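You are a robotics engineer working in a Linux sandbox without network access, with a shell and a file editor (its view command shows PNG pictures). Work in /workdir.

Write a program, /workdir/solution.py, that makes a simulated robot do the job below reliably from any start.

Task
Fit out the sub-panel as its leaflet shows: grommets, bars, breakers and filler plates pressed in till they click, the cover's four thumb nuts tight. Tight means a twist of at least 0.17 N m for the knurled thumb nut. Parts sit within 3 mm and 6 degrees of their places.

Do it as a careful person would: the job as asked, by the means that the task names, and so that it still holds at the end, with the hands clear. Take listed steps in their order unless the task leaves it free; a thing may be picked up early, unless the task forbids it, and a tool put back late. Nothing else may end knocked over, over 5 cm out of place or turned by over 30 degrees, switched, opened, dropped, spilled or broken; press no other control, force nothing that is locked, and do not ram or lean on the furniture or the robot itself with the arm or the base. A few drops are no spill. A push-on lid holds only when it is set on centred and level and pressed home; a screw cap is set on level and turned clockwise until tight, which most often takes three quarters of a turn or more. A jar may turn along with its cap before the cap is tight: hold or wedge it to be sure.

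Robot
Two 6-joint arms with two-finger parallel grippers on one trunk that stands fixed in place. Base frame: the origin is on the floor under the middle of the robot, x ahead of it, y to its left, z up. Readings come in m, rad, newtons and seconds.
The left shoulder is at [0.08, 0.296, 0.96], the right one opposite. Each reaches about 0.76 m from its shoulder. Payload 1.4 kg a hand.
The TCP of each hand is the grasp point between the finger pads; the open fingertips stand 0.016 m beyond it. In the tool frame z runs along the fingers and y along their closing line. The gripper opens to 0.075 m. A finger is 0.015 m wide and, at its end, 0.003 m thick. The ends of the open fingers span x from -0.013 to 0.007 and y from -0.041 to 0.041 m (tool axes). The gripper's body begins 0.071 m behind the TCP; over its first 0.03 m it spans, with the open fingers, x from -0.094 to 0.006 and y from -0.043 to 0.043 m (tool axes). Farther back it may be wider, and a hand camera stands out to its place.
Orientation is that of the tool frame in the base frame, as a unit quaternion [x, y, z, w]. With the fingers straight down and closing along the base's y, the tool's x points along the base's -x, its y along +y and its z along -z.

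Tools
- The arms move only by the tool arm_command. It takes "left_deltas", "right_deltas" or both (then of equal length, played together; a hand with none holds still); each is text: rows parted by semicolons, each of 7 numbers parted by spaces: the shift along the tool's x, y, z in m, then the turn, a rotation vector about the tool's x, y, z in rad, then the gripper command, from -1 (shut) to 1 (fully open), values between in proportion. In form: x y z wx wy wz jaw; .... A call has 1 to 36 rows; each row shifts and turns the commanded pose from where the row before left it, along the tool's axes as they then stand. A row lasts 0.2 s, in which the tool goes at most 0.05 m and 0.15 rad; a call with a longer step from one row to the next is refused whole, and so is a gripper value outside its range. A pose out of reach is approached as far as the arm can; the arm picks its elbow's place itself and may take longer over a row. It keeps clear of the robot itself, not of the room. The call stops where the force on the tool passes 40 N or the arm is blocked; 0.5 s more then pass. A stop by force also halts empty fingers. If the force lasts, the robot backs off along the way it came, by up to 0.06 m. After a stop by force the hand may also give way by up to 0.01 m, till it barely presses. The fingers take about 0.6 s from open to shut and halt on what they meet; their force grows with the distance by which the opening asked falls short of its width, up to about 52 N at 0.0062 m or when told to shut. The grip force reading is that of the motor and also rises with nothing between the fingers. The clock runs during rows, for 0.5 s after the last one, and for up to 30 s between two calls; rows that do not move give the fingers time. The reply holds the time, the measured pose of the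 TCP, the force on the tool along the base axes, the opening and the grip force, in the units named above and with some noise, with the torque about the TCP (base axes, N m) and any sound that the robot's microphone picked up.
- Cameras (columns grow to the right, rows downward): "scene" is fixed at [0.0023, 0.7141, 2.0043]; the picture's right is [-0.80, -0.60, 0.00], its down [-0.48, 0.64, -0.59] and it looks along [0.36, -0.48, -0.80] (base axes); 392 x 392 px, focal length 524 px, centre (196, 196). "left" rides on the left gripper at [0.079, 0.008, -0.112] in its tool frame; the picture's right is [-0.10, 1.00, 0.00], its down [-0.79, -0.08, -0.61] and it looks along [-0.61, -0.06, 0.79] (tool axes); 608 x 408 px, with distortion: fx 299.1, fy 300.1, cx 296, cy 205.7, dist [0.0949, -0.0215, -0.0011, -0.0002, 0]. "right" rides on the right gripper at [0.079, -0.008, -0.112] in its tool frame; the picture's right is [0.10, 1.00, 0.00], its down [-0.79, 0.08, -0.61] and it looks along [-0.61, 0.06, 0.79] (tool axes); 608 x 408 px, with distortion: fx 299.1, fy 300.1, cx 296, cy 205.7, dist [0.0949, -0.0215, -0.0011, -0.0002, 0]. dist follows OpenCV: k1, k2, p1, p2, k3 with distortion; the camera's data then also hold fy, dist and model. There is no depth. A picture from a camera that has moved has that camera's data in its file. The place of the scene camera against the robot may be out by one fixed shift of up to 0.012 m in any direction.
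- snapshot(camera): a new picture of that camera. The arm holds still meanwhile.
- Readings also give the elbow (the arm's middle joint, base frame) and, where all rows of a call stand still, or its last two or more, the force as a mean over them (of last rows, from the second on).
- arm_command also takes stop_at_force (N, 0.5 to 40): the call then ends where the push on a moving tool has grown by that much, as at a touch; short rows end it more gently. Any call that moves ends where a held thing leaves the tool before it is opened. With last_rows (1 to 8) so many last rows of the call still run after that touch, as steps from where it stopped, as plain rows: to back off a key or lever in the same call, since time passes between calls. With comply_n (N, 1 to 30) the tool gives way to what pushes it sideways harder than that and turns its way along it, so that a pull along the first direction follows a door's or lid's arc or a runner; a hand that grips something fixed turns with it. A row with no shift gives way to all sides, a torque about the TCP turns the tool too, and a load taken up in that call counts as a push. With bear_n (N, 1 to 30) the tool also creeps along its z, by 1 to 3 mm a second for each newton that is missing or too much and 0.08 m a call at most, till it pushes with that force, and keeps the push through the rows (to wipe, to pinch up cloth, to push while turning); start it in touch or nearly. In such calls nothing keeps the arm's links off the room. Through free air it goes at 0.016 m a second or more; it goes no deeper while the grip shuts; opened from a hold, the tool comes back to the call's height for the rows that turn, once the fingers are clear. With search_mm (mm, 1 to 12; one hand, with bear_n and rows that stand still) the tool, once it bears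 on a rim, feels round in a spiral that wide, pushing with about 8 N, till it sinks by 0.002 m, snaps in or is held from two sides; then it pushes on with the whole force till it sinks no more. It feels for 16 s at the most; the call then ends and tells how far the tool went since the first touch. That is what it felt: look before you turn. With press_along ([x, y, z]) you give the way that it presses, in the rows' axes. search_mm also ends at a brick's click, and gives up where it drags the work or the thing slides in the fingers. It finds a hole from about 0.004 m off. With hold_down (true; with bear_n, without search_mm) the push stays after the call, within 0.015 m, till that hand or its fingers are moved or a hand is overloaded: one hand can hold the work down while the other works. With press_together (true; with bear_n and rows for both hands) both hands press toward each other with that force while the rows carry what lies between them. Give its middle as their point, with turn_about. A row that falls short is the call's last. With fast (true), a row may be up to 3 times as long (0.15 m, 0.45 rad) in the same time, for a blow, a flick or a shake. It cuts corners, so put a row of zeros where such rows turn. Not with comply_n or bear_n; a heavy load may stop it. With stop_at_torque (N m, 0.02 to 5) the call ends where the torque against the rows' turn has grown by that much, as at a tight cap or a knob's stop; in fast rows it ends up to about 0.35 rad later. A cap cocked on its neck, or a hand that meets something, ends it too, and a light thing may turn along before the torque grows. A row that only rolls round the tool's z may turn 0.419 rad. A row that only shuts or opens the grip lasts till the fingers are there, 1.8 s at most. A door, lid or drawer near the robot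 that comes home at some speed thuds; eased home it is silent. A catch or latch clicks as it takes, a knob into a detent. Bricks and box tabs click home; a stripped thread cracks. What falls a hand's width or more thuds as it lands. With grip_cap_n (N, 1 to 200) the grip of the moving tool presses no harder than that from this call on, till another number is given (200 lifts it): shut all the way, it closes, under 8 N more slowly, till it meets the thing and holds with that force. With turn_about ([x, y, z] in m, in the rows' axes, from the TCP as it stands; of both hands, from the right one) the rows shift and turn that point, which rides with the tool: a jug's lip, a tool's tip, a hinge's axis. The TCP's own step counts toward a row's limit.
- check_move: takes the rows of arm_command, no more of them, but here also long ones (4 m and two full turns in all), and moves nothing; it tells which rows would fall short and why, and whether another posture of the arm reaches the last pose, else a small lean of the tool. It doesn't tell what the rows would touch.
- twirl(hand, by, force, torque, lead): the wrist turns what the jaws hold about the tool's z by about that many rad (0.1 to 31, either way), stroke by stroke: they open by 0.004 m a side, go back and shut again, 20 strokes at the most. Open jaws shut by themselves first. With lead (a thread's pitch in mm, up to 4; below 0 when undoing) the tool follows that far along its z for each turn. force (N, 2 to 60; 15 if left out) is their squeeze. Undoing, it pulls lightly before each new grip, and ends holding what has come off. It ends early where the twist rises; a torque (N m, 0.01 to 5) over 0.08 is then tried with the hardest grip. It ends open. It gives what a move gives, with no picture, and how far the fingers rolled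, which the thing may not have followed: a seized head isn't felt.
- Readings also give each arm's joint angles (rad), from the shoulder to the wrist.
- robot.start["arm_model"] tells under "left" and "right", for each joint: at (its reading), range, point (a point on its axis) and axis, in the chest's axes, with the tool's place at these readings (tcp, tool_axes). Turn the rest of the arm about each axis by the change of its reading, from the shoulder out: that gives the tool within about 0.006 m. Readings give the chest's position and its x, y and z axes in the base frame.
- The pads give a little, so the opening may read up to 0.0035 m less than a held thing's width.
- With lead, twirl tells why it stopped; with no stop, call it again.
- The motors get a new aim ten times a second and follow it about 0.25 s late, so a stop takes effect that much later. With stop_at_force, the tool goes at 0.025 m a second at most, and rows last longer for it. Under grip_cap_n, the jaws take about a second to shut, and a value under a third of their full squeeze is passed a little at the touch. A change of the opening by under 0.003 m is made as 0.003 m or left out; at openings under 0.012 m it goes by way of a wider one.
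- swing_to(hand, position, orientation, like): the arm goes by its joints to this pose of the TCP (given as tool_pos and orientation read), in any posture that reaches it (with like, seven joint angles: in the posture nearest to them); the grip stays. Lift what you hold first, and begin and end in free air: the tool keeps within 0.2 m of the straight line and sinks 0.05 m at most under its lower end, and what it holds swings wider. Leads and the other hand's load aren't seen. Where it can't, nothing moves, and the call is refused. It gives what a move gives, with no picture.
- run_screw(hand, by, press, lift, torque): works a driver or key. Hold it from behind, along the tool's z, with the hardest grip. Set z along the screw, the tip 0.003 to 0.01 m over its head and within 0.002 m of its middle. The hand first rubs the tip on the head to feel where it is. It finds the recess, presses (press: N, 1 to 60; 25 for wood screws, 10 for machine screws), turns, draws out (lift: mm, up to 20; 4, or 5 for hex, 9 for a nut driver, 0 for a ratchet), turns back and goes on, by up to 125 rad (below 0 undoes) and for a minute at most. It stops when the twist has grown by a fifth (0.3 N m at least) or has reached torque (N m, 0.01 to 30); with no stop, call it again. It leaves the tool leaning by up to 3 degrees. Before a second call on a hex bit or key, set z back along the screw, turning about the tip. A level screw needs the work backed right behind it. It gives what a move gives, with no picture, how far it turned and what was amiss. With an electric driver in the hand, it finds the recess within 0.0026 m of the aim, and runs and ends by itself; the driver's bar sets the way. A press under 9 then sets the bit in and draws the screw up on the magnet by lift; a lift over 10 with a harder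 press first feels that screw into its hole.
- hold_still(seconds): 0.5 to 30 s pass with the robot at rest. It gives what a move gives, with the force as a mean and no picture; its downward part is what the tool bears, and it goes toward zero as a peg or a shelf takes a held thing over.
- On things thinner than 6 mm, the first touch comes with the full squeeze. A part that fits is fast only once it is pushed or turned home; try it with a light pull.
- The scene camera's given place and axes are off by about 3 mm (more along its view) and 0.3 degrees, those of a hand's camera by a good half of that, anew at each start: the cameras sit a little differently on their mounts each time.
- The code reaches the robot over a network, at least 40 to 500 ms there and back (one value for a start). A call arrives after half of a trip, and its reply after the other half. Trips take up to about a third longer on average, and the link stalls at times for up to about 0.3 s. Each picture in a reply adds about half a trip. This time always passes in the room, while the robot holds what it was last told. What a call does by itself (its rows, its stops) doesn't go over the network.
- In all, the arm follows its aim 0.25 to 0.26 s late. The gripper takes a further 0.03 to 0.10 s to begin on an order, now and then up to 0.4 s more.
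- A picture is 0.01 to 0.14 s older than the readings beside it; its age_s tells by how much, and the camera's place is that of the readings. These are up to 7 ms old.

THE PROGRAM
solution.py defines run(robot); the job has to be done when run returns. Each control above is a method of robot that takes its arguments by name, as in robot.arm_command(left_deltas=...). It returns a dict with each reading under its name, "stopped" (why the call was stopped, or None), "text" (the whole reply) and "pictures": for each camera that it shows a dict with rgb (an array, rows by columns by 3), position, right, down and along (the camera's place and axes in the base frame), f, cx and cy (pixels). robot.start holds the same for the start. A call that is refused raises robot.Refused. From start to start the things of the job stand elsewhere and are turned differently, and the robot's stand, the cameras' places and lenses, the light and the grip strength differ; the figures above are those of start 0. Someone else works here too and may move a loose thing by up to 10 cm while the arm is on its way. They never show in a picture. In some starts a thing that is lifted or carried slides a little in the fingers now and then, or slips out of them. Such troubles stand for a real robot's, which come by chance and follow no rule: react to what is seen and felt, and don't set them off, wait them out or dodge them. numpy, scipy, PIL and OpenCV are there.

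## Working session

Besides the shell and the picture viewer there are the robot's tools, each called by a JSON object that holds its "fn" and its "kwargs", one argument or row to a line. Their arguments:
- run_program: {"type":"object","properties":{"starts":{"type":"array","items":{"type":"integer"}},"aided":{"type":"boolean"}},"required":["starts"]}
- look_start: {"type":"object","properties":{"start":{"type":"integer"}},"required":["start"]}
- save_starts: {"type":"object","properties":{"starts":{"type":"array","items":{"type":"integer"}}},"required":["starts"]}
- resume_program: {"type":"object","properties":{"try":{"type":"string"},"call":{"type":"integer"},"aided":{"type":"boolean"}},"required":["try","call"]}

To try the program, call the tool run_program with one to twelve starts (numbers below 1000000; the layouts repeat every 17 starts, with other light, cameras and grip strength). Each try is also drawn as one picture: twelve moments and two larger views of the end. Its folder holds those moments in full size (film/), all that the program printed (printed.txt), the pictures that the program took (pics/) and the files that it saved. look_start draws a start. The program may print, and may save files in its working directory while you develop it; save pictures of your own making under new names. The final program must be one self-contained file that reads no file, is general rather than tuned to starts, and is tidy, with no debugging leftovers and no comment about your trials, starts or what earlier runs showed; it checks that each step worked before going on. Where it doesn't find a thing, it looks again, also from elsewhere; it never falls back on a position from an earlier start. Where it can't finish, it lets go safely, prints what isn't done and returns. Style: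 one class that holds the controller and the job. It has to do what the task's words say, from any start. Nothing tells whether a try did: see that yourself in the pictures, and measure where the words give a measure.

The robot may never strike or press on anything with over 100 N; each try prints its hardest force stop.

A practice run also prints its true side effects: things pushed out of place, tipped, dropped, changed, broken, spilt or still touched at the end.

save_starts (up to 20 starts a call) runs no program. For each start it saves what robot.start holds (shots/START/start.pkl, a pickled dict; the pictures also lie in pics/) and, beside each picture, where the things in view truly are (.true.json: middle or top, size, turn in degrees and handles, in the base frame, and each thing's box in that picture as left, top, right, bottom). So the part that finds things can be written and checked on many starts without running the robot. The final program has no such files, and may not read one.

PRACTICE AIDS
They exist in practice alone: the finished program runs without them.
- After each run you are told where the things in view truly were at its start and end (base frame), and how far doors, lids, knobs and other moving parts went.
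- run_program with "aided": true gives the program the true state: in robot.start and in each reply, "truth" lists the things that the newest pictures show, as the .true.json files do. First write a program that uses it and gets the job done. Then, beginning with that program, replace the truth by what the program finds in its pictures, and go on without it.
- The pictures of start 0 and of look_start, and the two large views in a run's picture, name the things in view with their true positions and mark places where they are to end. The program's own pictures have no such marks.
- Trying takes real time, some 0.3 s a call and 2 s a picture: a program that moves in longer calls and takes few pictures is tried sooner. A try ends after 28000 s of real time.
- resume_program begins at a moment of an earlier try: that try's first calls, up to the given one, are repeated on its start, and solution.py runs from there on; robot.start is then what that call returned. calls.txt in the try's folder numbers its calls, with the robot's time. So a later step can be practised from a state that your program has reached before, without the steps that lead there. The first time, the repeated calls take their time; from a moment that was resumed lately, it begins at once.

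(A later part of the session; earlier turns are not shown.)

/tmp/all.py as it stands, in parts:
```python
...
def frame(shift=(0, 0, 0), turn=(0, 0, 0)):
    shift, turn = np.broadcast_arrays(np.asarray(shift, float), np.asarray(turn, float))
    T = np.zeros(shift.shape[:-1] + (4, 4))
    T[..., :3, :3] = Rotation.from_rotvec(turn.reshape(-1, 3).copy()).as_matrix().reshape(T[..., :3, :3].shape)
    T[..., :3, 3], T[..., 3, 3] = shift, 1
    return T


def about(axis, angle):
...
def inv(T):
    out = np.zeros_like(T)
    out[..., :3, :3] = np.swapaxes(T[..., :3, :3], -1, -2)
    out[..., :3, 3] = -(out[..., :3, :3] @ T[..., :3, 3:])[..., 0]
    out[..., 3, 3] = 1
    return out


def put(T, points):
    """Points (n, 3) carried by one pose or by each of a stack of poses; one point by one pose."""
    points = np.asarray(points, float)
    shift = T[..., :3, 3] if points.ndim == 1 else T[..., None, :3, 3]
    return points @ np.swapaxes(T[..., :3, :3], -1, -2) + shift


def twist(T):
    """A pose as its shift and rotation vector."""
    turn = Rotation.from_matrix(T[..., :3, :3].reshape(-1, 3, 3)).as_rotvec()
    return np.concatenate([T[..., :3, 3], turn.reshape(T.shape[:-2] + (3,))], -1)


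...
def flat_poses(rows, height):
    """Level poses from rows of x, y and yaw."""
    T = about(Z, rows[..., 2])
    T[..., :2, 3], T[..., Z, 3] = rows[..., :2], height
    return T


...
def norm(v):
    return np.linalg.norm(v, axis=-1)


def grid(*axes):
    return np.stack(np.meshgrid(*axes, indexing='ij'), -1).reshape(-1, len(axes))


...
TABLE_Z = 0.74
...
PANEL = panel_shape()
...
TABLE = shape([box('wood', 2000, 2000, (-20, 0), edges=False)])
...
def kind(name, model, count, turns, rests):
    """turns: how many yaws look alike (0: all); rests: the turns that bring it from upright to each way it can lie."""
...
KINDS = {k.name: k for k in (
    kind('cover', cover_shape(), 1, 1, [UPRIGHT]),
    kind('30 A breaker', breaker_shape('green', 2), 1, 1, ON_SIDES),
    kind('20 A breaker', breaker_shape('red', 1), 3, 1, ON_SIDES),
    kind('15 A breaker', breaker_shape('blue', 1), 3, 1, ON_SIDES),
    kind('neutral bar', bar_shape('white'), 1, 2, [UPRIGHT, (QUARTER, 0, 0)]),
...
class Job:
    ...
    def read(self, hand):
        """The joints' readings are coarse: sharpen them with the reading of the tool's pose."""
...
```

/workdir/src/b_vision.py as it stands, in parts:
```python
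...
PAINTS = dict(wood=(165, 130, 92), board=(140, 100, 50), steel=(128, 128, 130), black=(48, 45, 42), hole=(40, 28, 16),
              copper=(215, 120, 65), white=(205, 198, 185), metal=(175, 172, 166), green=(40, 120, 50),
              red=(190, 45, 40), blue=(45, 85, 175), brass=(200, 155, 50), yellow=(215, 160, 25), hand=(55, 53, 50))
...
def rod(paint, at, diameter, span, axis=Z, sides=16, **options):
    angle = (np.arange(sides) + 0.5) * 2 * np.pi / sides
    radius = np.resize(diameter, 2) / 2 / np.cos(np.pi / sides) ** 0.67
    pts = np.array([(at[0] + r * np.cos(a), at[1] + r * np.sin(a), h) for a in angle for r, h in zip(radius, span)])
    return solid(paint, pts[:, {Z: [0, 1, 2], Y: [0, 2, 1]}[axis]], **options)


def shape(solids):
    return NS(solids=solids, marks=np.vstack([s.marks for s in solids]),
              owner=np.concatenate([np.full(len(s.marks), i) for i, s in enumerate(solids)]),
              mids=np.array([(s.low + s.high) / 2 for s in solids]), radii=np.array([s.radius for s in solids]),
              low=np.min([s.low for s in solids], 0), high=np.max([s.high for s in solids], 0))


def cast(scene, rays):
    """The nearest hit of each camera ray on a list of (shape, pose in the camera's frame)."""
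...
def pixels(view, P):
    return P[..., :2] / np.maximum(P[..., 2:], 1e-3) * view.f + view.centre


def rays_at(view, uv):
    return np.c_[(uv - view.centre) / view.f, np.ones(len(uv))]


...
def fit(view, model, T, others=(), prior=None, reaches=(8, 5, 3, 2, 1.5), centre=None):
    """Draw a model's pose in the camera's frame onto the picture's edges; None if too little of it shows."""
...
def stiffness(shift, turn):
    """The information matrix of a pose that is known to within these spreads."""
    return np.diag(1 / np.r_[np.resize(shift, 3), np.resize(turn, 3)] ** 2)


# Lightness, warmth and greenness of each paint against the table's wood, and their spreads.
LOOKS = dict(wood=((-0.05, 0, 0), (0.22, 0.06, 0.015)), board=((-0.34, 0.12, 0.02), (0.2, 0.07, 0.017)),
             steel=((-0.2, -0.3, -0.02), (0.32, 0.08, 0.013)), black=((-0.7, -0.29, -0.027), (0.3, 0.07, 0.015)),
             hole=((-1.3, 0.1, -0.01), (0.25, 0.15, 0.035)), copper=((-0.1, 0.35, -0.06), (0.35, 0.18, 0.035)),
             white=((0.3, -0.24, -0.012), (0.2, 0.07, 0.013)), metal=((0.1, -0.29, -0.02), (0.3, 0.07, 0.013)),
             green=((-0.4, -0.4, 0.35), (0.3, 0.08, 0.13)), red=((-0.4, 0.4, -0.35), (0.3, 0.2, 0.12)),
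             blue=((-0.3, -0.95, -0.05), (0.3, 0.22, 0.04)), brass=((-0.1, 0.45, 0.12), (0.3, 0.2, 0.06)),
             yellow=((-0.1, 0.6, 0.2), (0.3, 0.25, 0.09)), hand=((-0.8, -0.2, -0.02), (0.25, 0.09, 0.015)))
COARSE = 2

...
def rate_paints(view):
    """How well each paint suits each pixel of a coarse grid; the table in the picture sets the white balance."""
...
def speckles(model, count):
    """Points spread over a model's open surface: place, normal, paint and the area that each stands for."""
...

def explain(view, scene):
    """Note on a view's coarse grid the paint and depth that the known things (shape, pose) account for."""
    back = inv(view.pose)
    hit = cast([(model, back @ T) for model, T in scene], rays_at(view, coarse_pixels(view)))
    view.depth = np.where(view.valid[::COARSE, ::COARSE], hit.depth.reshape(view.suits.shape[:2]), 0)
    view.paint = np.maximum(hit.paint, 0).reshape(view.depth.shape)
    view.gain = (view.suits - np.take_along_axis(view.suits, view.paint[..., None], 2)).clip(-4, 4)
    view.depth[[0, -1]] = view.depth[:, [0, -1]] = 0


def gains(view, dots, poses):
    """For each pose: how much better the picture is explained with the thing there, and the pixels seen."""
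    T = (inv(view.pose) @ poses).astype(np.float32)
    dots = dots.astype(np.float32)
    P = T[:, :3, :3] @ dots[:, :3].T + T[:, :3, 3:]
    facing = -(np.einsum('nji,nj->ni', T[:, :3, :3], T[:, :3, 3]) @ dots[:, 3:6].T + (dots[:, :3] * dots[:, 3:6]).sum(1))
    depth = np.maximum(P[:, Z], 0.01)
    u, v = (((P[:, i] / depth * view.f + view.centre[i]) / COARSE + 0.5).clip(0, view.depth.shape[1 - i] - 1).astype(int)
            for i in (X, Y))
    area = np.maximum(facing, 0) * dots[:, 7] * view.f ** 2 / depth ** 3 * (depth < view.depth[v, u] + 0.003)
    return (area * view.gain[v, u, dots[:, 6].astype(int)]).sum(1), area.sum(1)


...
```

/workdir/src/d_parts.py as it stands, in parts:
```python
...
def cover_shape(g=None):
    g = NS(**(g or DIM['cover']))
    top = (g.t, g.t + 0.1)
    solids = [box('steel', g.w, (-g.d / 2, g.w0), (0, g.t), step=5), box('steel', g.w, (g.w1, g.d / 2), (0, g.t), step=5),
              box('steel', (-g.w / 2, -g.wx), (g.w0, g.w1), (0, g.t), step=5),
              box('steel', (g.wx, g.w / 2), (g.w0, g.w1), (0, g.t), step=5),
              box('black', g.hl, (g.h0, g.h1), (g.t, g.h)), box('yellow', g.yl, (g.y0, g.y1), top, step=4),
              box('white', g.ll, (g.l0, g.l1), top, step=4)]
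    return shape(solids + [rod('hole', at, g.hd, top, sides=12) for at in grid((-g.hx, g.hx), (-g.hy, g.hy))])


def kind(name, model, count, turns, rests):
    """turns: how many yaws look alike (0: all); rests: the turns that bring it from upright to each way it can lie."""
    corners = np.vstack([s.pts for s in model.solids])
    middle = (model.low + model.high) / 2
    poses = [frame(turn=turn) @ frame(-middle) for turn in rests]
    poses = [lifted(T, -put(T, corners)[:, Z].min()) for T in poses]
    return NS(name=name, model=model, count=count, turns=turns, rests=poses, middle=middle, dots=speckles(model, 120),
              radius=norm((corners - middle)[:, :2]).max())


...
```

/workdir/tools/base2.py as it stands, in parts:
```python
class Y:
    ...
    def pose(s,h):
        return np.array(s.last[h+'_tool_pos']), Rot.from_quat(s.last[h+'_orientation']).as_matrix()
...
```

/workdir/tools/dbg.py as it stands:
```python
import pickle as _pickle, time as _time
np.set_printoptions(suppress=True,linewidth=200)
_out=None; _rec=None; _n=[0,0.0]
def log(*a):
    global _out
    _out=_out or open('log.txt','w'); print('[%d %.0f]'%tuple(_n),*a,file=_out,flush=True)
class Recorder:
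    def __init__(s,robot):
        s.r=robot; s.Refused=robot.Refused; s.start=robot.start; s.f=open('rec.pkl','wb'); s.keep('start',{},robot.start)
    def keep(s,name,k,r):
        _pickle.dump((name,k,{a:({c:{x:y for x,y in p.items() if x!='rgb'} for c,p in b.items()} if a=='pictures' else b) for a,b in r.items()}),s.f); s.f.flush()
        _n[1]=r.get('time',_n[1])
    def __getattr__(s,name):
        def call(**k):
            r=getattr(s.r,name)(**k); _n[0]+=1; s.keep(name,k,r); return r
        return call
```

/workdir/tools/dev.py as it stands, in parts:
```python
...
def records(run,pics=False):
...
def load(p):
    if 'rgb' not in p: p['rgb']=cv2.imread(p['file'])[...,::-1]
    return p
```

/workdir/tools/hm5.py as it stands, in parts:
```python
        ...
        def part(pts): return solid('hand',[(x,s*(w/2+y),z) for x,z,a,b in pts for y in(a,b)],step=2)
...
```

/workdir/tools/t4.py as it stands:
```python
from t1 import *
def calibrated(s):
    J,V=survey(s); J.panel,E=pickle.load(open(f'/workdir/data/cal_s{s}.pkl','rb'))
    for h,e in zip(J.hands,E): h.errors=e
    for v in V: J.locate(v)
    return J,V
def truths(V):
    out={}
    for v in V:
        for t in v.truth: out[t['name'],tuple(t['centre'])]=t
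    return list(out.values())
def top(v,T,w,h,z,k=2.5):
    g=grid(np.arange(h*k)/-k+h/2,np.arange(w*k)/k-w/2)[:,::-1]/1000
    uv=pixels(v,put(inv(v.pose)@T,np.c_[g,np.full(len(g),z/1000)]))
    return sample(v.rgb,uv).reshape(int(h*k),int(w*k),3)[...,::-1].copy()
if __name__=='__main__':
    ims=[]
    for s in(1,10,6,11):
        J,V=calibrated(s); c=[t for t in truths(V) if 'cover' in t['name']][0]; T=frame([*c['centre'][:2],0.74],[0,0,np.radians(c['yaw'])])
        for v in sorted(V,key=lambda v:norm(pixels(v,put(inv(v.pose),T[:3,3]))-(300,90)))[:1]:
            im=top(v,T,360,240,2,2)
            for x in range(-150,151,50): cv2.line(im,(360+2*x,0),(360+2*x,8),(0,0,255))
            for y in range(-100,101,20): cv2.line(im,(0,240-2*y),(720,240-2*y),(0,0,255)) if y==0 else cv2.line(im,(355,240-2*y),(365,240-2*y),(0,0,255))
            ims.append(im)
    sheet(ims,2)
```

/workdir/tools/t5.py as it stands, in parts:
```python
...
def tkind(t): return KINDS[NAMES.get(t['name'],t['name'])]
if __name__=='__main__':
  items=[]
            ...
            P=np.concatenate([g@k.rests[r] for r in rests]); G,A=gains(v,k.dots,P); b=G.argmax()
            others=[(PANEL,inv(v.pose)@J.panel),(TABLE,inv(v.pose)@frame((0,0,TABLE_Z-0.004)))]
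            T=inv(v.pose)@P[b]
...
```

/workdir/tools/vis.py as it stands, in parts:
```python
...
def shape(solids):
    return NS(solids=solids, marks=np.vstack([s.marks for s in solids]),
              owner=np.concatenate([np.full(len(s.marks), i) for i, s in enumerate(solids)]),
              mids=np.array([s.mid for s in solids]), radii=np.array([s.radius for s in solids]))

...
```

```bash
cd /workdir
python3 - <<'E'
s=open('/workdir/src/b_vision.py').read()
a=s.index('def explain('); b=s.index('def gains(')
s=s[:a]+'''def explain(view, scene, afresh=True):
    """Note on a view's coarse grid the paint and depth that the known things (shape, pose) account for."""
    size = view.suits.shape[:2]
    if afresh:
        view.depth, view.paint = 9.0 * view.valid[::COARSE, ::COARSE], np.zeros(size, int)
        view.depth[[0, -1]] = view.depth[:, [0, -1]] = 0
        view.gain = (view.suits - view.suits[..., :1]).clip(-4, 4)
    for model, T in scene:
        T = inv(view.pose) @ T
        corners = put(T, model.corners)
        uv = pixels(view, corners) / COARSE if corners[:, Z].min() > 0.01 else np.array([(0, 0), view.size])
        (u0, v0), (u1, v1) = (np.clip(limit, 0, size[::-1]).astype(int) for limit in (uv.min(0), uv.max(0) + 2))
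        v, u = grid(np.arange(v0, v1), np.arange(u0, u1)).T
        hit = cast([(model, T)], rays_at(view, np.c_[u, v] * COARSE))
        near = (hit.thing >= 0) & (hit.depth < view.depth[v, u])
        v, u, paint = v[near], u[near], hit.paint[near]
        view.depth[v, u], view.paint[v, u] = hit.depth[near], paint
        view.gain[v, u] = (view.suits[v, u] - view.suits[v, u, paint][:, None]).clip(-4, 4)


'''+s[b:]
s=s.replace('''def shape(solids):
    return NS(solids=solids, marks=np.vstack([s.marks for s in solids]),''','''def shape(solids):
    low, high = np.min([s.low for s in solids], 0), np.max([s.high for s in solids], 0)
    return NS(solids=solids, marks=np.vstack([s.marks for s in solids]), low=low, high=high, corners=grid(*zip(low, high)),''')
s=s.replace('''radii=np.array([s.radius for s in solids]),
              low=np.min([s.low for s in solids], 0), high=np.max([s.high for s in solids], 0))''','''radii=np.array([s.radius for s in solids]))''')
open('/workdir/src/b_vision.py','w').write(s)
E
cd tools; cat > t9.py <<'E'
from t5 import *
items=pickle.load(open('/tmp/it0.pkl','rb'))+pickle.load(open('/tmp/it1.pkl','rb'))
import collections
acc=collections.defaultdict(list)
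for s in range(17):
    J,V=calibrated(s)
    for i,v in enumerate(V):
        its=[it for it in items if it.s==s and it.i==i and it.score>0.5]
        if not its: continue
        v.suits=rate_paints(v); explain(v,[(TABLE,frame((0,0,TABLE_Z))),(PANEL,J.panel)]); d0=v.depth.copy()
        for it in its:
            before=v.depth.copy(); explain(v,[(KINDS[it.kind].model,v.pose@it.T)],False); m=v.depth<before
            for p in np.unique(v.paint[m]):
                mm=m&(v.paint==p); me=cv2.erode(mm.astype(np.uint8),np.array([[0,1,0],[1,1,1],[0,1,0]],np.uint8))>0
                if me.sum()>=2: f=v.features[me]; acc[FNK(it.kind) if 0 else it.kind.split()[-1],list(PAINTS)[p]].append(f[np.random.randint(len(f),size=20)])
for k in sorted(acc):
    a=np.vstack(acc[k]); print(k,len(acc[k]),np.median(a,0).round(2),((np.percentile(a,84,axis=0)-np.percentile(a,16,axis=0))/2).round(3))
E
export OMP_NUM_THREADS=1 OPENBLAS_NUM_THREADS=1; sed -i 's/TABLE_Z-0.004/TABLE_Z/' t5.py; (python3 t5.py 0 & python3 t5.py 1; wait); python3 t9.py
```

```text
('bar', 'green') 36 [-0.15 -0.4   0.3 ] [0.484 0.115 0.079]
('bar', 'metal') 67 [ 0.4  -0.33 -0.02] [0.23  0.062 0.011]
('bar', 'white') 31 [ 0.42 -0.3  -0.02] [0.241 0.077 0.011]
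('breaker', 'black') 156 [-0.46 -0.31 -0.02] [0.402 0.122 0.01 ]
('breaker', 'blue') 59 [-0.11 -0.99 -0.09] [0.41  0.262 0.023]
('breaker', 'brass') 53 [0.04 0.37 0.16] [0.424 0.099 0.039]
('breaker', 'green') 26 [-0.65 -0.29  0.41] [0.513 0.152 0.114]
('breaker', 'metal') 43 [-0.22 -0.03 -0.  ] [0.158 0.042 0.009]
('breaker', 'red') 56 [-0.18  0.44 -0.35] [0.482 0.285 0.105]
('cover', 'black') 26 [-0.5  -0.35 -0.03] [0.367 0.047 0.009]
('cover', 'hole') 12 [-0.1  -0.06 -0.01] [0.067 0.064 0.01 ]
('cover', 'steel') 22 [ 0.16 -0.38 -0.03] [0.133 0.035 0.006]
('cover', 'white') 17 [ 0.36 -0.31 -0.02] [0.172 0.041 0.01 ]
('cover', 'yellow') 21 [0.03 0.54 0.24] [0.194 0.214 0.078]
('grommet', 'black') 126 [-0.62 -0.18  0.  ] [0.218 0.052 0.01 ]
('grommet', 'white') 128 [ 0.35 -0.28 -0.01] [0.209 0.064 0.009]
('nut', 'metal') 150 [ 0.13 -0.35 -0.02] [0.268 0.059 0.01 ]
('plate', 'black') 30 [-0.55 -0.33 -0.03] [0.242 0.041 0.01 ]
```

```bash
cd /workdir && python3 - <<'E'
s=open('/workdir/src/b_vision.py').read()
a=s.index('LOOKS = dict('); b=s.index('COARSE = 2')
s=s[:a]+'''LOOKS = dict(wood=((-0.05, 0, 0), (0.22, 0.06, 0.015)), board=((-0.34, 0.12, 0.02), (0.2, 0.07, 0.017)),
             steel=((-0.1, -0.33, -0.025), (0.34, 0.08, 0.013)), black=((-0.6, -0.3, -0.022), (0.34, 0.09, 0.013)),
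             hole=((-1.3, 0.1, -0.01), (0.25, 0.15, 0.035)), copper=((-0.1, 0.35, -0.06), (0.35, 0.18, 0.035)),
             white=((0.35, -0.28, -0.013), (0.22, 0.07, 0.012)), metal=((0.2, -0.33, -0.02), (0.28, 0.07, 0.012)),
             green=((-0.35, -0.36, 0.35), (0.45, 0.13, 0.11)), red=((-0.2, 0.42, -0.35), (0.45, 0.26, 0.11)),
             blue=((-0.15, -0.97, -0.08), (0.4, 0.25, 0.035)), brass=((0, 0.37, 0.16), (0.4, 0.12, 0.05)),
             yellow=((0, 0.55, 0.23), (0.27, 0.22, 0.08)), hand=((-0.8, -0.2, -0.02), (0.25, 0.09, 0.015)))
'''+s[b:]
open('/workdir/src/b_vision.py','w').write(s)
s=open('/workdir/src/d_parts.py').read()
s=s.replace("[rod('hole', at, g.hd, top, sides=12)","[rod('wood', at, g.hd, top, sides=12)")
s=s.replace("""middle=middle, dots=speckles(model, 120),
""","""middle=middle, dots=speckles(model, 260),
              few=speckles(model, 40),
""")
open('/workdir/src/d_parts.py','w').write(s)
E
cat > src/g_find.py <<'E'

    # ------------------------------------------------------------ finding the parts

    def scene(self, without=None):
        return [(TABLE, frame((0, 0, TABLE_Z))), (PANEL, self.panel)] + [
            (part.kind.model, part.pose) for part in self.parts if part is not without]

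    def around(self, view, pose, without=None):
        """What may hide or border a thing at this pose, in the camera's frame."""
        back, toward = inv(view.pose), pose[:3, 3] - view.pose[:3, 3]
        things = self.scene(without)
        offsets = np.array([put(T, model.corners.mean(0)) for model, T in things]) - view.pose[:3, 3]
        reach = np.array([norm(model.high - model.low) / 2 + 0.09 for model, _ in things])
        near = norm(np.cross(offsets, toward / norm(toward))) < reach
        return [(model, back @ T) for (model, T), keep in zip(things, near) if keep]

    @staticmethod
    def total_gain(views, dots, poses):
        total = np.zeros(len(poses))
        for view in views:
            P = put(inv(view.pose), poses[:, :3, 3])
            seen = np.flatnonzero((np.abs(pixels(view, P) - view.size / 2) < view.size / 2 + 40).all(1) & (norm(P) < 0.65))
            for some in np.array_split(seen, len(seen) // 2000 + 1):
                total[some] += gains(view, dots, poses[some])[0]
        return total

    def seeds(self, views):
        """Places on the table where the pictures show something that is not yet accounted for."""
        spots = put(self.panel, np.c_[grid(np.arange(-0.6, 0.6, 0.007), np.arange(-0.28, 0.23, 0.007), [-0.008])])
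        total, count = np.zeros(len(spots)), np.full(len(spots), 1e-3)
        for view in views:
            P = put(inv(view.pose), spots)
            u, v = (pixels(view, P) / COARSE + 0.5).clip(0, np.array(view.depth.shape[::-1]) - 1).astype(int).T
            weight = (P[:, Z] < view.depth[v, u] + 0.003) * (P[:, Z] > 0) * (norm(P) < 0.65) / norm(P) ** 4
            total, count = total + weight * view.gain[v, u].max(1), count + weight
        return spots[total / count > 1.5, :2]

    def refine(self, views, kind, place, rest):
        """Climb from a rough place (x, y, yaw) to the best gain near it."""
        for span in (1, 1, 0.5, 0.25):
            turns = [0] if kind.turns == 0 else np.array([-1, 0, 1]) * min(0.17, 0.008 / kind.radius)
            places = place + span * grid([-0.004, 0, 0.004], [-0.004, 0, 0.004], turns)
            gain = self.total_gain(views, kind.dots, flat_poses(places, TABLE_Z) @ rest)
            place = places[gain.argmax()]
        return NS(kind=kind, rest=rest, pose=flat_poses(place, TABLE_Z) @ rest, gain=gain.max())

    def fit_lying(self, view, part, reaches=(5, 3, 2, 1.5)):
        """Fit a part that lies on something level to one view's edges."""
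        prior, up = stiffness(0.006, 0.08 if part.kind.turns else 0.002), part.pose[Z, :3]
        prior += np.kron(np.diag([1, 0]), np.outer(up, up)) / 0.001 ** 2
        prior += np.kron(np.diag([0, 1]), np.eye(3) - np.outer(up, up)) / 0.004 ** 2
        return fit(view, part.kind.model, inv(view.pose) @ part.pose, self.around(view, part.pose, part), prior, reaches)

    def sharpen(self, views, part):
        """Set a lying part's pose from the edges in the nearest views; gives how well they agree with it."""
        middle, found = put(part.pose, part.kind.middle), []
        for view in sorted(views, key=lambda view: norm(view.pose[:3, 3] - middle)):
            f = self.fit_lying(view, part) if len(found) < 3 else None
            if f and f.count > len(part.kind.model.marks) / 14:
                shift = view.pose @ f.T @ inv(part.pose)
                found.append([*(put(shift, middle) - middle)[:2], twist(shift)[5], f.score, f.count / f.T[Z, 3] ** 4])
        if not found:
            return 0
        found = np.array(found)
        x, y, yaw = np.average(found[:, :3], 0, found[:, 4] * found[:, 3] ** 4 + 1e-9)
        part.pose = frame(middle + (x, y, 0)) @ about(Z, yaw) @ frame(-middle) @ part.pose
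        return np.average(found[:, 3], 0, found[:, 4])

    def find_parts(self, views):
        """Add the parts that are not yet known, the large kinds first and the best supported first."""
        for view in views:
            explain(view, self.scene())
        for family in FAMILIES:
            kinds = [kind for kind in family if self.missing(kind)]
            seeds = self.seeds(views) if kinds else []
            offers = [offer for kind in kinds for offer in self.offers(views, kind, seeds)] if len(seeds) else []
            while offers:
                best = offers.pop(np.argmax([offer.gain for offer in offers]))
                score = self.sharpen(views, best)
                gain, area = np.sum([gains(view, best.kind.dots, best.pose[None]) for view in views], 0)[:, 0]
                good = score > best.kind.least_score and gain > best.kind.least_gain * area
                log('offer', best.kind.name, put(best.pose, best.kind.middle).round(3), f'{score:.2f} {gain / area:.2f} {area:.0f}', good)  #dbg
                if good and not any(overlap(best, part) for part in self.parts):
                    best.score, best.rate = score, gain / area  #dbg
                    self.parts.append(best)
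                    for view in views:
                        explain(view, [(best.kind.model, best.pose)], afresh=False)
                    offers = [offer for offer in offers if self.missing(offer.kind) and not overlap(offer, best)]

    def missing(self, kind):
        return kind.count - sum(part.kind is kind for part in self.parts)

    def offers(self, views, kind, seeds):
        """The likeliest poses of a kind of part, a few for each of the likeliest places."""
        yaws = np.arange(0, 2 * np.pi / kind.turns, min(0.35, 0.016 / kind.radius)) if kind.turns else np.zeros(1)
        seeds = seeds[::1 + int(kind.radius / 0.04)]
        places = np.c_[np.repeat(seeds, len(yaws), 0), np.tile(yaws, len(seeds))]
        found = []
        for rest in kind.rests:
            gain = self.total_gain(views, kind.few, flat_poses(places, TABLE_Z) @ rest)
            for _ in range(4 * self.missing(kind) + 4):
                if gain.max() > 0:
                    place = places[gain.argmax()]
                    found.append(self.refine(views, kind, place, rest))
                    same_way = np.cos((places[:, 2] - place[2]) * kind.turns) > 0.6
                    gain[(norm(places[:, :2] - place[:2]) < 0.02 + kind.radius / 4) & same_way] = 0
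        top = max([offer.gain for offer in found], default=0)
        return [offer for offer in found if offer.gain > top / 12]
E
python3 - <<'E'
s=open('/workdir/src/d_parts.py').read()
s=s.replace("few=speckles(model, 40),","few=speckles(model, 40), least_score=0.3, least_gain=0.8,")
s=s.rstrip('\n')+'''
FAMILIES = [[kind for name, kind in KINDS.items() if name.endswith(ends)]
            for ends in ('cover', 'breaker', 'bar', 'plate', ('grommet', 'nut'))]


def overlap(a, b):
    """Whether two parts would take up the same room."""
    for one, other in ((a, b), (b, a)):
        pts, model = put(inv(other.pose) @ one.pose, one.kind.few[:, :3]), other.kind.model
        if ((pts > model.low + (0.003, 0.003, -0.001)) & (pts < model.high - (0.003, 0.003, -0.001))).all(1).mean() > 0.15:
            return True
    return False


'''
open('/workdir/src/d_parts.py','w').write(s)
E
cat > tools/t10.py <<'E'
from t5 import *
def compare(J,TR):
    A=np.array([put(p.pose,p.kind.middle) for p in J.parts]); B=np.array([t['centre'] for t in TR]); M=np.eye(2); o=np.zeros(2)
    for it in range(3):
        d=norm((A[:,None,:2]@M+o)-B[None,:,:2]); j=d.argmin(0); ok=d.min(0)<0.025/(1+it*0.6); a,b=A[j[ok],:2],B[ok,:2]
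        u,_,vt=np.linalg.svd((a-a.mean(0)).T@(b-b.mean(0))); M=u@vt; o=b.mean(0)-a.mean(0)@M
    out=[];err=[]
    for t,jj,dd in zip(TR,j,d.min(0)):
        p=J.parts[jj]; tilt=np.degrees(np.arccos(p.pose[2,2].clip(-1,1))); k=tkind(t)
        dy=(np.degrees(twist(p.pose)[5])-t['yaw']+180/max(1,k.turns))%(360/max(1,k.turns))-180/max(1,k.turns) if t['tilt']<5 and k.turns else 0
        if dd>0.006 or p.kind is not k or abs(tilt-t['tilt'])>10 or abs(dy)>5: out.append(f"BAD {k.name} {t['centre']} tilt {t['tilt']} -> {p.kind.name} d={dd*1000:.0f} tilt {tilt:.0f} dyaw {dy:.0f}")
        else: err.append(dd*1000)
    return out,err
if __name__=='__main__':
  for s in eval(sys.argv[1]):
    J,V=calibrated(s); t=time.time()
    for v in V: v.suits=rate_paints(v)
    J.find_parts(V); out,err=compare(J,truths(V))
    print(s,'%.0fs'%(time.time()-t),len(J.parts),'err %.1f %.1f'%(np.mean(err),np.max(err)),[k.name for k in KINDS.values() if J.missing(k)],*['%s %.2f/%.1f'%(f[0].name[-5:],min([p.score for p in J.parts if p.kind in f],default=0),min([p.rate for p in J.parts if p.kind in f],default=0)) for f in FAMILIES])
    for o in out: print('    ',o)
    pickle.dump([(p.kind.name,p.pose) for p in J.parts],open(f'/workdir/data/parts_s{s}.pkl','wb'))
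E
cd tools; export OMP_NUM_THREADS=1 OPENBLAS_NUM_THREADS=1; V=1 python3 t10.py [0]
```

```text
offer cover [ 0.537 -0.463  0.751] 0.05 1.76 113215 False
offer cover [ 0.579 -0.474  0.751] 0.04 1.65 97354 False
offer cover [ 0.603 -0.496  0.751] 0.07 1.38 94241 False
offer cover [ 0.451 -0.446  0.751] 0.05 1.19 118137 False
offer cover [ 0.466 -0.527  0.751] 0.07 0.93 108206 False
offer cover [ 0.41  -0.408  0.751] 0.08 1.04 116840 False
offer cover [ 0.537 -0.553  0.751] 0.05 1.15 91320 False
offer cover [ 0.539 -0.493  0.751] 0.04 0.61 104932 False
offer 30 A breaker [ 0.475 -0.485  0.766] 0.14 2.87 21992 False
offer 30 A breaker [ 0.463 -0.476  0.766] 0.11 2.77 21988 False
offer 30 A breaker [ 0.381 -0.44   0.766] 0.05 2.99 21283 False
offer 30 A breaker [ 0.493 -0.491  0.766] 0.13 2.83 21826 False
offer 30 A breaker [ 0.387 -0.44   0.766] 0.03 2.97 21188 False
offer 30 A breaker [ 0.382 -0.449  0.766] 0.04 2.86 21291 False
offer 30 A breaker [ 0.485 -0.488  0.778] 0.14 2.55 22709 False
offer 30 A breaker [ 0.368 -0.442  0.778] 0.06 2.57 23350 False
offer 30 A breaker [ 0.469 -0.487  0.766] 0.10 2.76 20928 False
offer 30 A breaker [ 0.472 -0.486  0.778] 0.11 2.54 22936 False
offer 30 A breaker [ 0.497 -0.495  0.766] 0.16 2.85 20678 False
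offer 30 A breaker [ 0.389 -0.451  0.766] 0.03 2.94 19326 False
offer 30 A breaker [ 0.488 -0.488  0.778] 0.11 2.60 22001 False
offer 30 A breaker [ 0.446 -0.467  0.766] 0.08 2.66 21965 False
offer 30 A breaker [ 0.436 -0.461  0.778] 0.07 2.43 23485 False
offer 30 A breaker [ 0.378 -0.446  0.766] 0.04 2.84 19910 False
offer 30 A breaker [ 0.398 -0.456  0.766] 0.04 2.90 19638 False
offer 30 A breaker [ 0.385 -0.449  0.778] 0.05 2.44 22807 False
offer 30 A breaker [ 0.487 -0.482  0.766] 0.11 2.77 20115 False
offer 30 A breaker [ 0.399 -0.447  0.778] 0.07 2.55 21946 False
offer 30 A breaker [ 0.463 -0.473  0.766] 0.10 2.68 20133 False
offer 30 A breaker [ 0.502 -0.489  0.766] 0.13 2.71 20058 False
offer 30 A breaker [ 0.434 -0.468  0.766] 0.07 2.72 19664 False
offer 30 A breaker [ 0.523 -0.509  0.778] 0.08 2.58 18497 False
offer 15 A breaker [ 0.473 -0.471  0.752] 0.10 2.99 14206 False
offer 15 A breaker [ 0.473 -0.473  0.752] 0.10 2.96 14228 False
offer 15 A breaker [ 0.384 -0.446  0.752] 0.04 2.99 13944 False
offer 15 A breaker [ 0.485 -0.48   0.752] 0.13 3.16 14073 False
offer 15 A breaker [ 0.363 -0.454  0.752] 0.06 2.86 13654 False
offer 15 A breaker [ 0.374 -0.447  0.752] 0.05 2.94 13610 False
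offer 20 A breaker [ 0.384 -0.446  0.752] 0.03 2.95 13932 False
offer 15 A breaker [ 0.495 -0.493  0.752] 0.13 3.08 13996 False
offer 15 A breaker [ 0.493 -0.484  0.752] 0.09 3.04 13933 False
offer 15 A breaker [ 0.474 -0.471  0.752] 0.12 3.10 13548 False
offer 20 A breaker [ 0.486 -0.484  0.752] 0.15 3.09 14043 False
offer 15 A breaker [ 0.381 -0.45   0.752] 0.05 3.03 13367 False
offer 15 A breaker [ 0.381 -0.459  0.752] 0.05 2.91 13833 False
offer 15 A breaker [ 0.481 -0.488  0.752] 0.08 2.98 14103 False
offer 15 A breaker [ 0.375 -0.437  0.752] 0.04 3.05 13194 False
offer 20 A breaker [ 0.367 -0.453  0.752] 0.04 2.91 13776 False
offer 15 A breaker [ 0.368 -0.449  0.752] 0.05 2.90 13542 False
offer 20 A breaker [ 0.495 -0.493  0.752] 0.13 3.05 13991 False
offer 15 A breaker [ 0.374 -0.44   0.752] 0.04 3.04 13308 False
offer 15 A breaker [ 0.492 -0.481  0.752] 0.08 2.99 14367 False
offer 20 A breaker [ 0.494 -0.484  0.752] 0.10 2.99 13908 False
offer 15 A breaker [ 0.466 -0.475  0.752] 0.12 3.02 13884 False
offer 20 A breaker [ 0.471 -0.474  0.752] 0.09 2.84 14280 False
offer 15 A breaker [ 0.473 -0.488  0.752] 0.11 2.86 13981 False
offer 20 A breaker [ 0.374 -0.45   0.752] 0.08 2.84 13536 False
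offer 15 A breaker [ 0.385 -0.441  0.752] 0.04 3.08 13131 False
offer 15 A breaker [0.491 0.112 0.778] 0.67 2.70 15015 True
offer 20 A breaker [ 0.382 -0.456  0.752] 0.04 2.84 13687 False
offer 20 A breaker [ 0.482 -0.488  0.752] 0.09 2.94 14044 False
offer 15 A breaker [ 0.475 -0.488  0.752] 0.09 2.91 13819 False
offer 15 A breaker [ 0.397 -0.454  0.752] 0.03 2.95 13594 False
offer 15 A breaker [ 0.481 -0.491  0.752] 0.13 3.00 13445 False
offer 20 A breaker [ 0.491 -0.48   0.752] 0.09 2.92 14396 False
offer 15 A breaker [ 0.504 -0.494  0.752] 0.12 3.07 13149 False
offer 15 A breaker [ 0.384 -0.45   0.752] 0.03 2.98 13183 False
offer 15 A breaker [ 0.463 -0.47   0.778] 0.11 2.62 14172 False
offer 20 A breaker [ 0.469 -0.472  0.752] 0.11 2.78 14282 False
offer 20 A breaker [ 0.466 -0.476  0.752] 0.12 3.01 13801 False
offer 15 A breaker [ 0.463 -0.478  0.752] 0.10 3.00 13648 False
offer 15 A breaker [ 0.459 -0.485  0.752] 0.11 2.78 13827 False
offer 20 A breaker [ 0.377 -0.452  0.752] 0.05 2.91 13420 False
offer 15 A breaker [ 0.474 -0.473  0.778] 0.12 2.48 14152 False
offer 15 A breaker [ 0.491 -0.483  0.752] 0.09 2.95 13632 False
offer 15 A breaker [ 0.482 -0.478  0.778] 0.13 2.64 14225 False
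offer 15 A breaker [ 0.391 -0.436  0.752] 0.03 3.07 12892 False
offer 20 A breaker [ 0.369 -0.449  0.752] 0.03 2.82 13526 False
offer 20 A breaker [ 0.488 -0.478  0.752] 0.11 3.03 13381 False
offer 20 A breaker [ 0.464 -0.464  0.752] 0.07 2.88 13604 False
offer 20 A breaker [ 0.375 -0.438  0.752] 0.03 2.93 13175 False
offer 20 A breaker [ 0.482 -0.489  0.752] 0.14 3.02 13298 False
offer 20 A breaker [ 0.468 -0.481  0.752] 0.09 2.96 13731 False
offer 20 A breaker [ 0.383 -0.446  0.752] 0.03 2.96 13198 False
offer 20 A breaker [ 0.381 -0.435  0.752] 0.10 2.91 12744 False
offer 15 A breaker [ 0.471 -0.482  0.778] 0.12 2.59 13738 False
offer 20 A breaker [ 0.371 -0.44   0.752] 0.04 2.85 13396 False
offer 20 A breaker [ 0.398 -0.454  0.752] 0.03 2.92 13461 False
offer 15 A breaker [ 0.46  -0.476  0.752] 0.10 2.89 13551 False
offer 20 A breaker [ 0.384 -0.454  0.752] 0.05 2.98 12948 False
offer 15 A breaker [ 0.465 -0.476  0.752] 0.10 3.04 12705 False
offer 15 A breaker [ 0.448 -0.461  0.752] 0.09 2.87 13545 False
offer 20 A breaker [ 0.508 -0.487  0.752] 0.14 3.00 13380 False
offer 15 A breaker [ 0.456 -0.47   0.778] 0.12 2.59 14222 False
offer 20 A breaker [ 0.46  -0.481  0.752] 0.09 2.73 13945 False
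offer 20 A breaker [ 0.483 -0.49   0.752] 0.13 2.86 13368 False
offer 20 A breaker [ 0.465 -0.473  0.752] 0.08 2.81 13517 False
offer 15 A breaker [ 0.357 -0.435  0.778] 0.04 2.90 12640 False
offer 15 A breaker [ 0.459 -0.469  0.778] 0.12 2.51 14453 False
offer 20 A breaker [ 0.465 -0.476  0.752] 0.10 2.99 12706 False
offer 15 A breaker [ 0.482 -0.484  0.778] 0.13 2.61 13453 False
offer 20 A breaker [ 0.472 -0.477  0.778] 0.13 2.46 14362 False
offer 20 A breaker [ 0.482 -0.479  0.778] 0.12 2.51 14178 False
offer 20 A breaker [ 0.479 -0.475  0.778] 0.13 2.35 14226 False
offer 20 A breaker [ 0.471 -0.473  0.778] 0.14 2.46 14088 False
offer 15 A breaker [ 0.357 -0.432  0.778] 0.04 2.90 12181 False
offer 20 A breaker [ 0.448 -0.461  0.752] 0.08 2.74 13540 False
offer 15 A breaker [ 0.367 -0.436  0.778] 0.05 2.88 12347 False
offer 15 A breaker [ 0.446 -0.462  0.778] 0.13 2.54 13494 False
offer 20 A breaker [ 0.472 -0.481  0.778] 0.11 2.43 13883 False
offer 15 A breaker [ 0.367 -0.438  0.778] 0.04 2.85 12160 False
offer 20 A breaker [ 0.358 -0.433  0.778] 0.04 2.66 12542 False
offer 15 A breaker [ 0.395 -0.469  0.752] 0.05 2.73 12377 False
offer 20 A breaker [ 0.385 -0.422  0.752] 0.05 2.72 13496 False
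offer 15 A breaker [ 0.383 -0.449  0.778] 0.05 2.73 12590 False
offer 20 A breaker [ 0.49  -0.484  0.778] 0.14 2.51 13058 False
offer 20 A breaker [ 0.454 -0.465  0.778] 0.12 2.34 13692 False
offer 20 A breaker [ 0.364 -0.435  0.778] 0.04 2.71 12279 False
offer 20 A breaker [ 0.374 -0.437  0.778] 0.05 2.66 12347 False
offer 20 A breaker [ 0.362 -0.428  0.778] 0.04 2.74 11883 False
offer 20 A breaker [ 0.44  -0.461  0.778] 0.11 2.38 13549 False
offer 20 A breaker [ 0.383 -0.449  0.778] 0.06 2.54 12590 False
offer 15 A breaker [ 0.605 -0.418  0.778] 0.05 2.32 11630 False
offer 20 A breaker [ 0.603 -0.419  0.778] 0.04 2.10 11789 False
offer neutral bar [ 0.367 -0.442  0.748] 0.03 3.87 6730 False
offer neutral bar [ 0.377 -0.447  0.748] 0.04 3.95 6748 False
offer neutral bar [ 0.487 -0.495  0.751] 0.14 3.64 7212 False
offer neutral bar [ 0.478 -0.497  0.748] 0.13 3.78 6625 False
offer neutral bar [ 0.394 -0.463  0.748] 0.06 3.91 6551 False
offer neutral bar [ 0.496 -0.494  0.751] 0.15 3.68 7139 False
offer neutral bar [ 0.367 -0.416  0.748] 0.16 3.92 6670 False
offer neutral bar [ 0.372 -0.443  0.751] 0.05 3.93 6401 False
offer neutral bar [ 0.491 -0.498  0.748] 0.13 3.63 7038 False
offer neutral bar [ 0.457 -0.476  0.751] 0.15 3.66 7043 False
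offer neutral bar [ 0.5   -0.506  0.751] 0.12 3.69 6871 False
offer neutral bar [ 0.377 -0.452  0.751] 0.03 3.76 6466 False
offer neutral bar [ 0.363 -0.415  0.751] 0.17 3.91 6237 False
offer neutral bar [ 0.447 -0.486  0.748] 0.13 3.83 6464 False
offer neutral bar [ 0.459 -0.494  0.748] 0.16 3.80 6503 False
offer neutral bar [ 0.399 -0.453  0.751] 0.05 3.93 6233 False
offer ground bar [ 0.481 -0.492  0.751] 0.10 2.77 6970 False
offer ground bar [ 0.378 -0.443  0.751] 0.03 3.11 6386 False
offer ground bar [ 0.362 -0.436  0.751] 0.04 2.98 6199 False
offer ground bar [ 0.476 -0.484  0.751] 0.09 2.71 6955 False
offer ground bar [ 0.497 -0.494  0.751] 0.10 2.75 7154 False
offer ground bar [ 0.466 -0.481  0.751] 0.11 2.72 6836 False
offer ground bar [ 0.392 -0.461  0.751] 0.05 3.01 6138 False
offer ground bar [ 0.46  -0.478  0.751] 0.11 2.75 6720 False
offer ground bar [ 0.365 -0.437  0.748] 0.03 2.45 6642 False
offer ground bar [ 0.516 -0.354  0.748] 0.09 2.92 5555 False
offer ground bar [ 0.551 -0.373  0.748] 0.17 3.01 5022 False
offer ground bar [ 0.365 -0.43   0.748] 0.02 2.39 6586 False
offer ground bar [ 0.363 -0.414  0.748] 0.11 2.03 6603 False
offer ground bar [ 0.381 -0.456  0.748] 0.04 2.42 6484 False
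offer ground bar [ 0.389 -0.439  0.748] 0.02 2.50 6386 False
offer ground bar [ 0.496 -0.49   0.748] 0.10 2.35 6905 False
offer filler plate [0.388 0.088 0.75 ] 0.64 3.03 6915 True
offer filler plate [ 0.485 -0.475  0.75 ] 0.16 3.57 4850 False
offer filler plate [ 0.475 -0.471  0.75 ] 0.15 3.38 4814 False
offer filler plate [ 0.483 -0.475  0.75 ] 0.20 3.49 4826 False
offer filler plate [ 0.475 -0.473  0.75 ] 0.15 3.50 4700 False
offer filler plate [ 0.363 -0.458  0.75 ] 0.03 3.25 4589 False
offer filler plate [ 0.5   -0.482  0.75 ] 0.14 3.59 4695 False
offer filler plate [ 0.466 -0.466  0.75 ] 0.16 3.47 4543 False
offer filler plate [ 0.498 -0.482  0.75 ] 0.18 3.51 4712 False
offer filler plate [ 0.355 -0.43   0.75 ] 0.16 2.76 4460 False
offer filler plate [ 0.366 -0.441  0.75 ] 0.02 3.26 4484 False
offer filler plate [ 0.631 -0.428  0.75 ] 0.04 3.68 3561 False
offer thumb nut [0.404 0.024 0.748] 0.70 2.75 3448 True
offer grommet [ 0.477 -0.498  0.751] 0.18 3.84 2837 False
offer grommet [ 0.362 -0.471  0.751] 0.07 3.89 2547 False
offer grommet [ 0.476 -0.482  0.751] 0.14 3.69 2812 False
offer grommet [ 0.351 -0.444  0.751] 0.07 3.87 2469 False
offer grommet [ 0.364 -0.47   0.751] 0.06 3.92 2522 False
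offer grommet [ 0.496 -0.494  0.751] 0.14 3.76 2634 False
offer grommet [ 0.356 -0.434  0.751] 0.05 3.90 2401 False
offer grommet [ 0.383 -0.486  0.751] 0.09 3.52 2418 False
offer grommet [ 0.475 -0.511  0.751] 0.22 3.69 2524 False
offer grommet [ 0.469 -0.448  0.751] 0.12 3.54 2656 False
offer grommet [ 0.384 -0.45   0.751] 0.04 3.89 2351 False
offer grommet [ 0.399 -0.475  0.751] 0.14 3.81 2303 False
offer grommet [ 0.411 -0.492  0.751] 0.12 3.85 2258 False
offer thumb nut [ 0.422 -0.024  0.748] 0.70 2.36 3226 True
offer grommet [ 0.548 -0.407  0.751] 0.11 2.48 2759 False
offer grommet [0.421 0.163 0.751] 0.31 2.92 2862 True
offer thumb nut [ 0.36  -0.473  0.748] 0.08 3.84 1683 False
offer thumb nut [ 0.475 -0.484  0.748] 0.13 3.87 1838 False
offer thumb nut [ 0.349 -0.444  0.748] 0.09 3.86 1621 False
offer thumb nut [ 0.487 -0.49   0.748] 0.11 3.85 1768 False
offer thumb nut [ 0.476 -0.508  0.748] 0.25 3.77 1768 False
offer thumb nut [ 0.375 -0.48   0.748] 0.04 3.91 1604 False
offer thumb nut [ 0.366 -0.463  0.748] 0.01 3.96 1604 False
offer thumb nut [ 0.354 -0.433  0.748] 0.06 3.89 1585 False
offer thumb nut [ 0.472 -0.448  0.748] 0.11 3.68 1774 False
offer thumb nut [ 0.498 -0.496  0.748] 0.15 3.87 1701 False
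offer thumb nut [ 0.394 -0.476  0.748] 0.11 3.83 1510 False
offer thumb nut [ 0.512 -0.504  0.748] 0.12 3.87 1604 False
offer thumb nut [ 0.4   -0.492  0.748] 0.16 3.87 1493 False
offer thumb nut [ 0.383 -0.442  0.748] 0.00 3.94 1569 False
offer thumb nut [ 0.494 -0.459  0.748] 0.13 3.57 1702 False
offer thumb nut [ 0.518 -0.348  0.748] 0.13 3.36 1573 False
offer thumb nut [ 0.56  -0.411  0.748] 0.14 2.71 1794 False
0 14s 5 err 0.8 1.1 ['cover', '30 A breaker', '20 A breaker', '15 A breaker', 'neutral bar', 'ground bar', 'filler plate', 'grommet', 'thumb nut'] cover 0.00/0.0 eaker 0.67/2.7 l bar 0.00/0.0 plate 0.64/3.0 ommet 0.31/2.4
     BAD cover [0.537, -0.443, 0.751] tilt 0 -> thumb nut d=437 tilt 0 dyaw 25
     BAD grommet [0.719, 0.04, 0.75] tilt 0 -> 15 A breaker d=233 tilt 0 dyaw 0
     BAD grommet [0.372, 0.213, 0.75] tilt 0 -> grommet d=73 tilt 0 dyaw 0
     BAD grommet [0.385, -0.12, 0.75] tilt 0 -> thumb nut d=112 tilt 0 dyaw 0
     BAD neutral bar [0.448, 0.191, 0.748] tilt 90 -> grommet d=29 tilt 0 dyaw 0
     BAD ground bar [0.44, 0.324, 0.751] tilt 0 -> grommet d=156 tilt 0 dyaw -84
     BAD 20 A breaker [0.617, 0.151, 0.752] tilt 90 -> 15 A breaker d=122 tilt 0 dyaw 0
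     BAD 15 A breaker [0.733, 0.221, 0.752] tilt 90 -> 15 A breaker d=255 tilt 0 dyaw 0
     BAD 15 A breaker [0.639, 0.229, 0.752] tilt 90 -> 15 A breaker d=178 tilt 0 dyaw 0
     BAD 20 A breaker [0.664, 0.404, 0.752] tilt 90 -> 15 A breaker d=330 tilt 0 dyaw 0
     BAD 20 A breaker [0.54, 0.21, 0.777] tilt 0 -> 15 A breaker d=101 tilt 0 dyaw 6
     BAD 30 A breaker [0.532, 0.294, 0.777] tilt 0 -> grommet d=162 tilt 0 dyaw 89
     BAD thumb nut [0.429, -0.179, 0.747] tilt 0 -> thumb nut d=161 tilt 0 dyaw 0
     BAD thumb nut [0.518, 0.402, 0.747] tilt 0 -> grommet d=250 tilt 0 dyaw 0
     BAD filler plate [0.441, 0.436, 0.749] tilt 0 -> grommet d=268 tilt 0 dyaw 37
```

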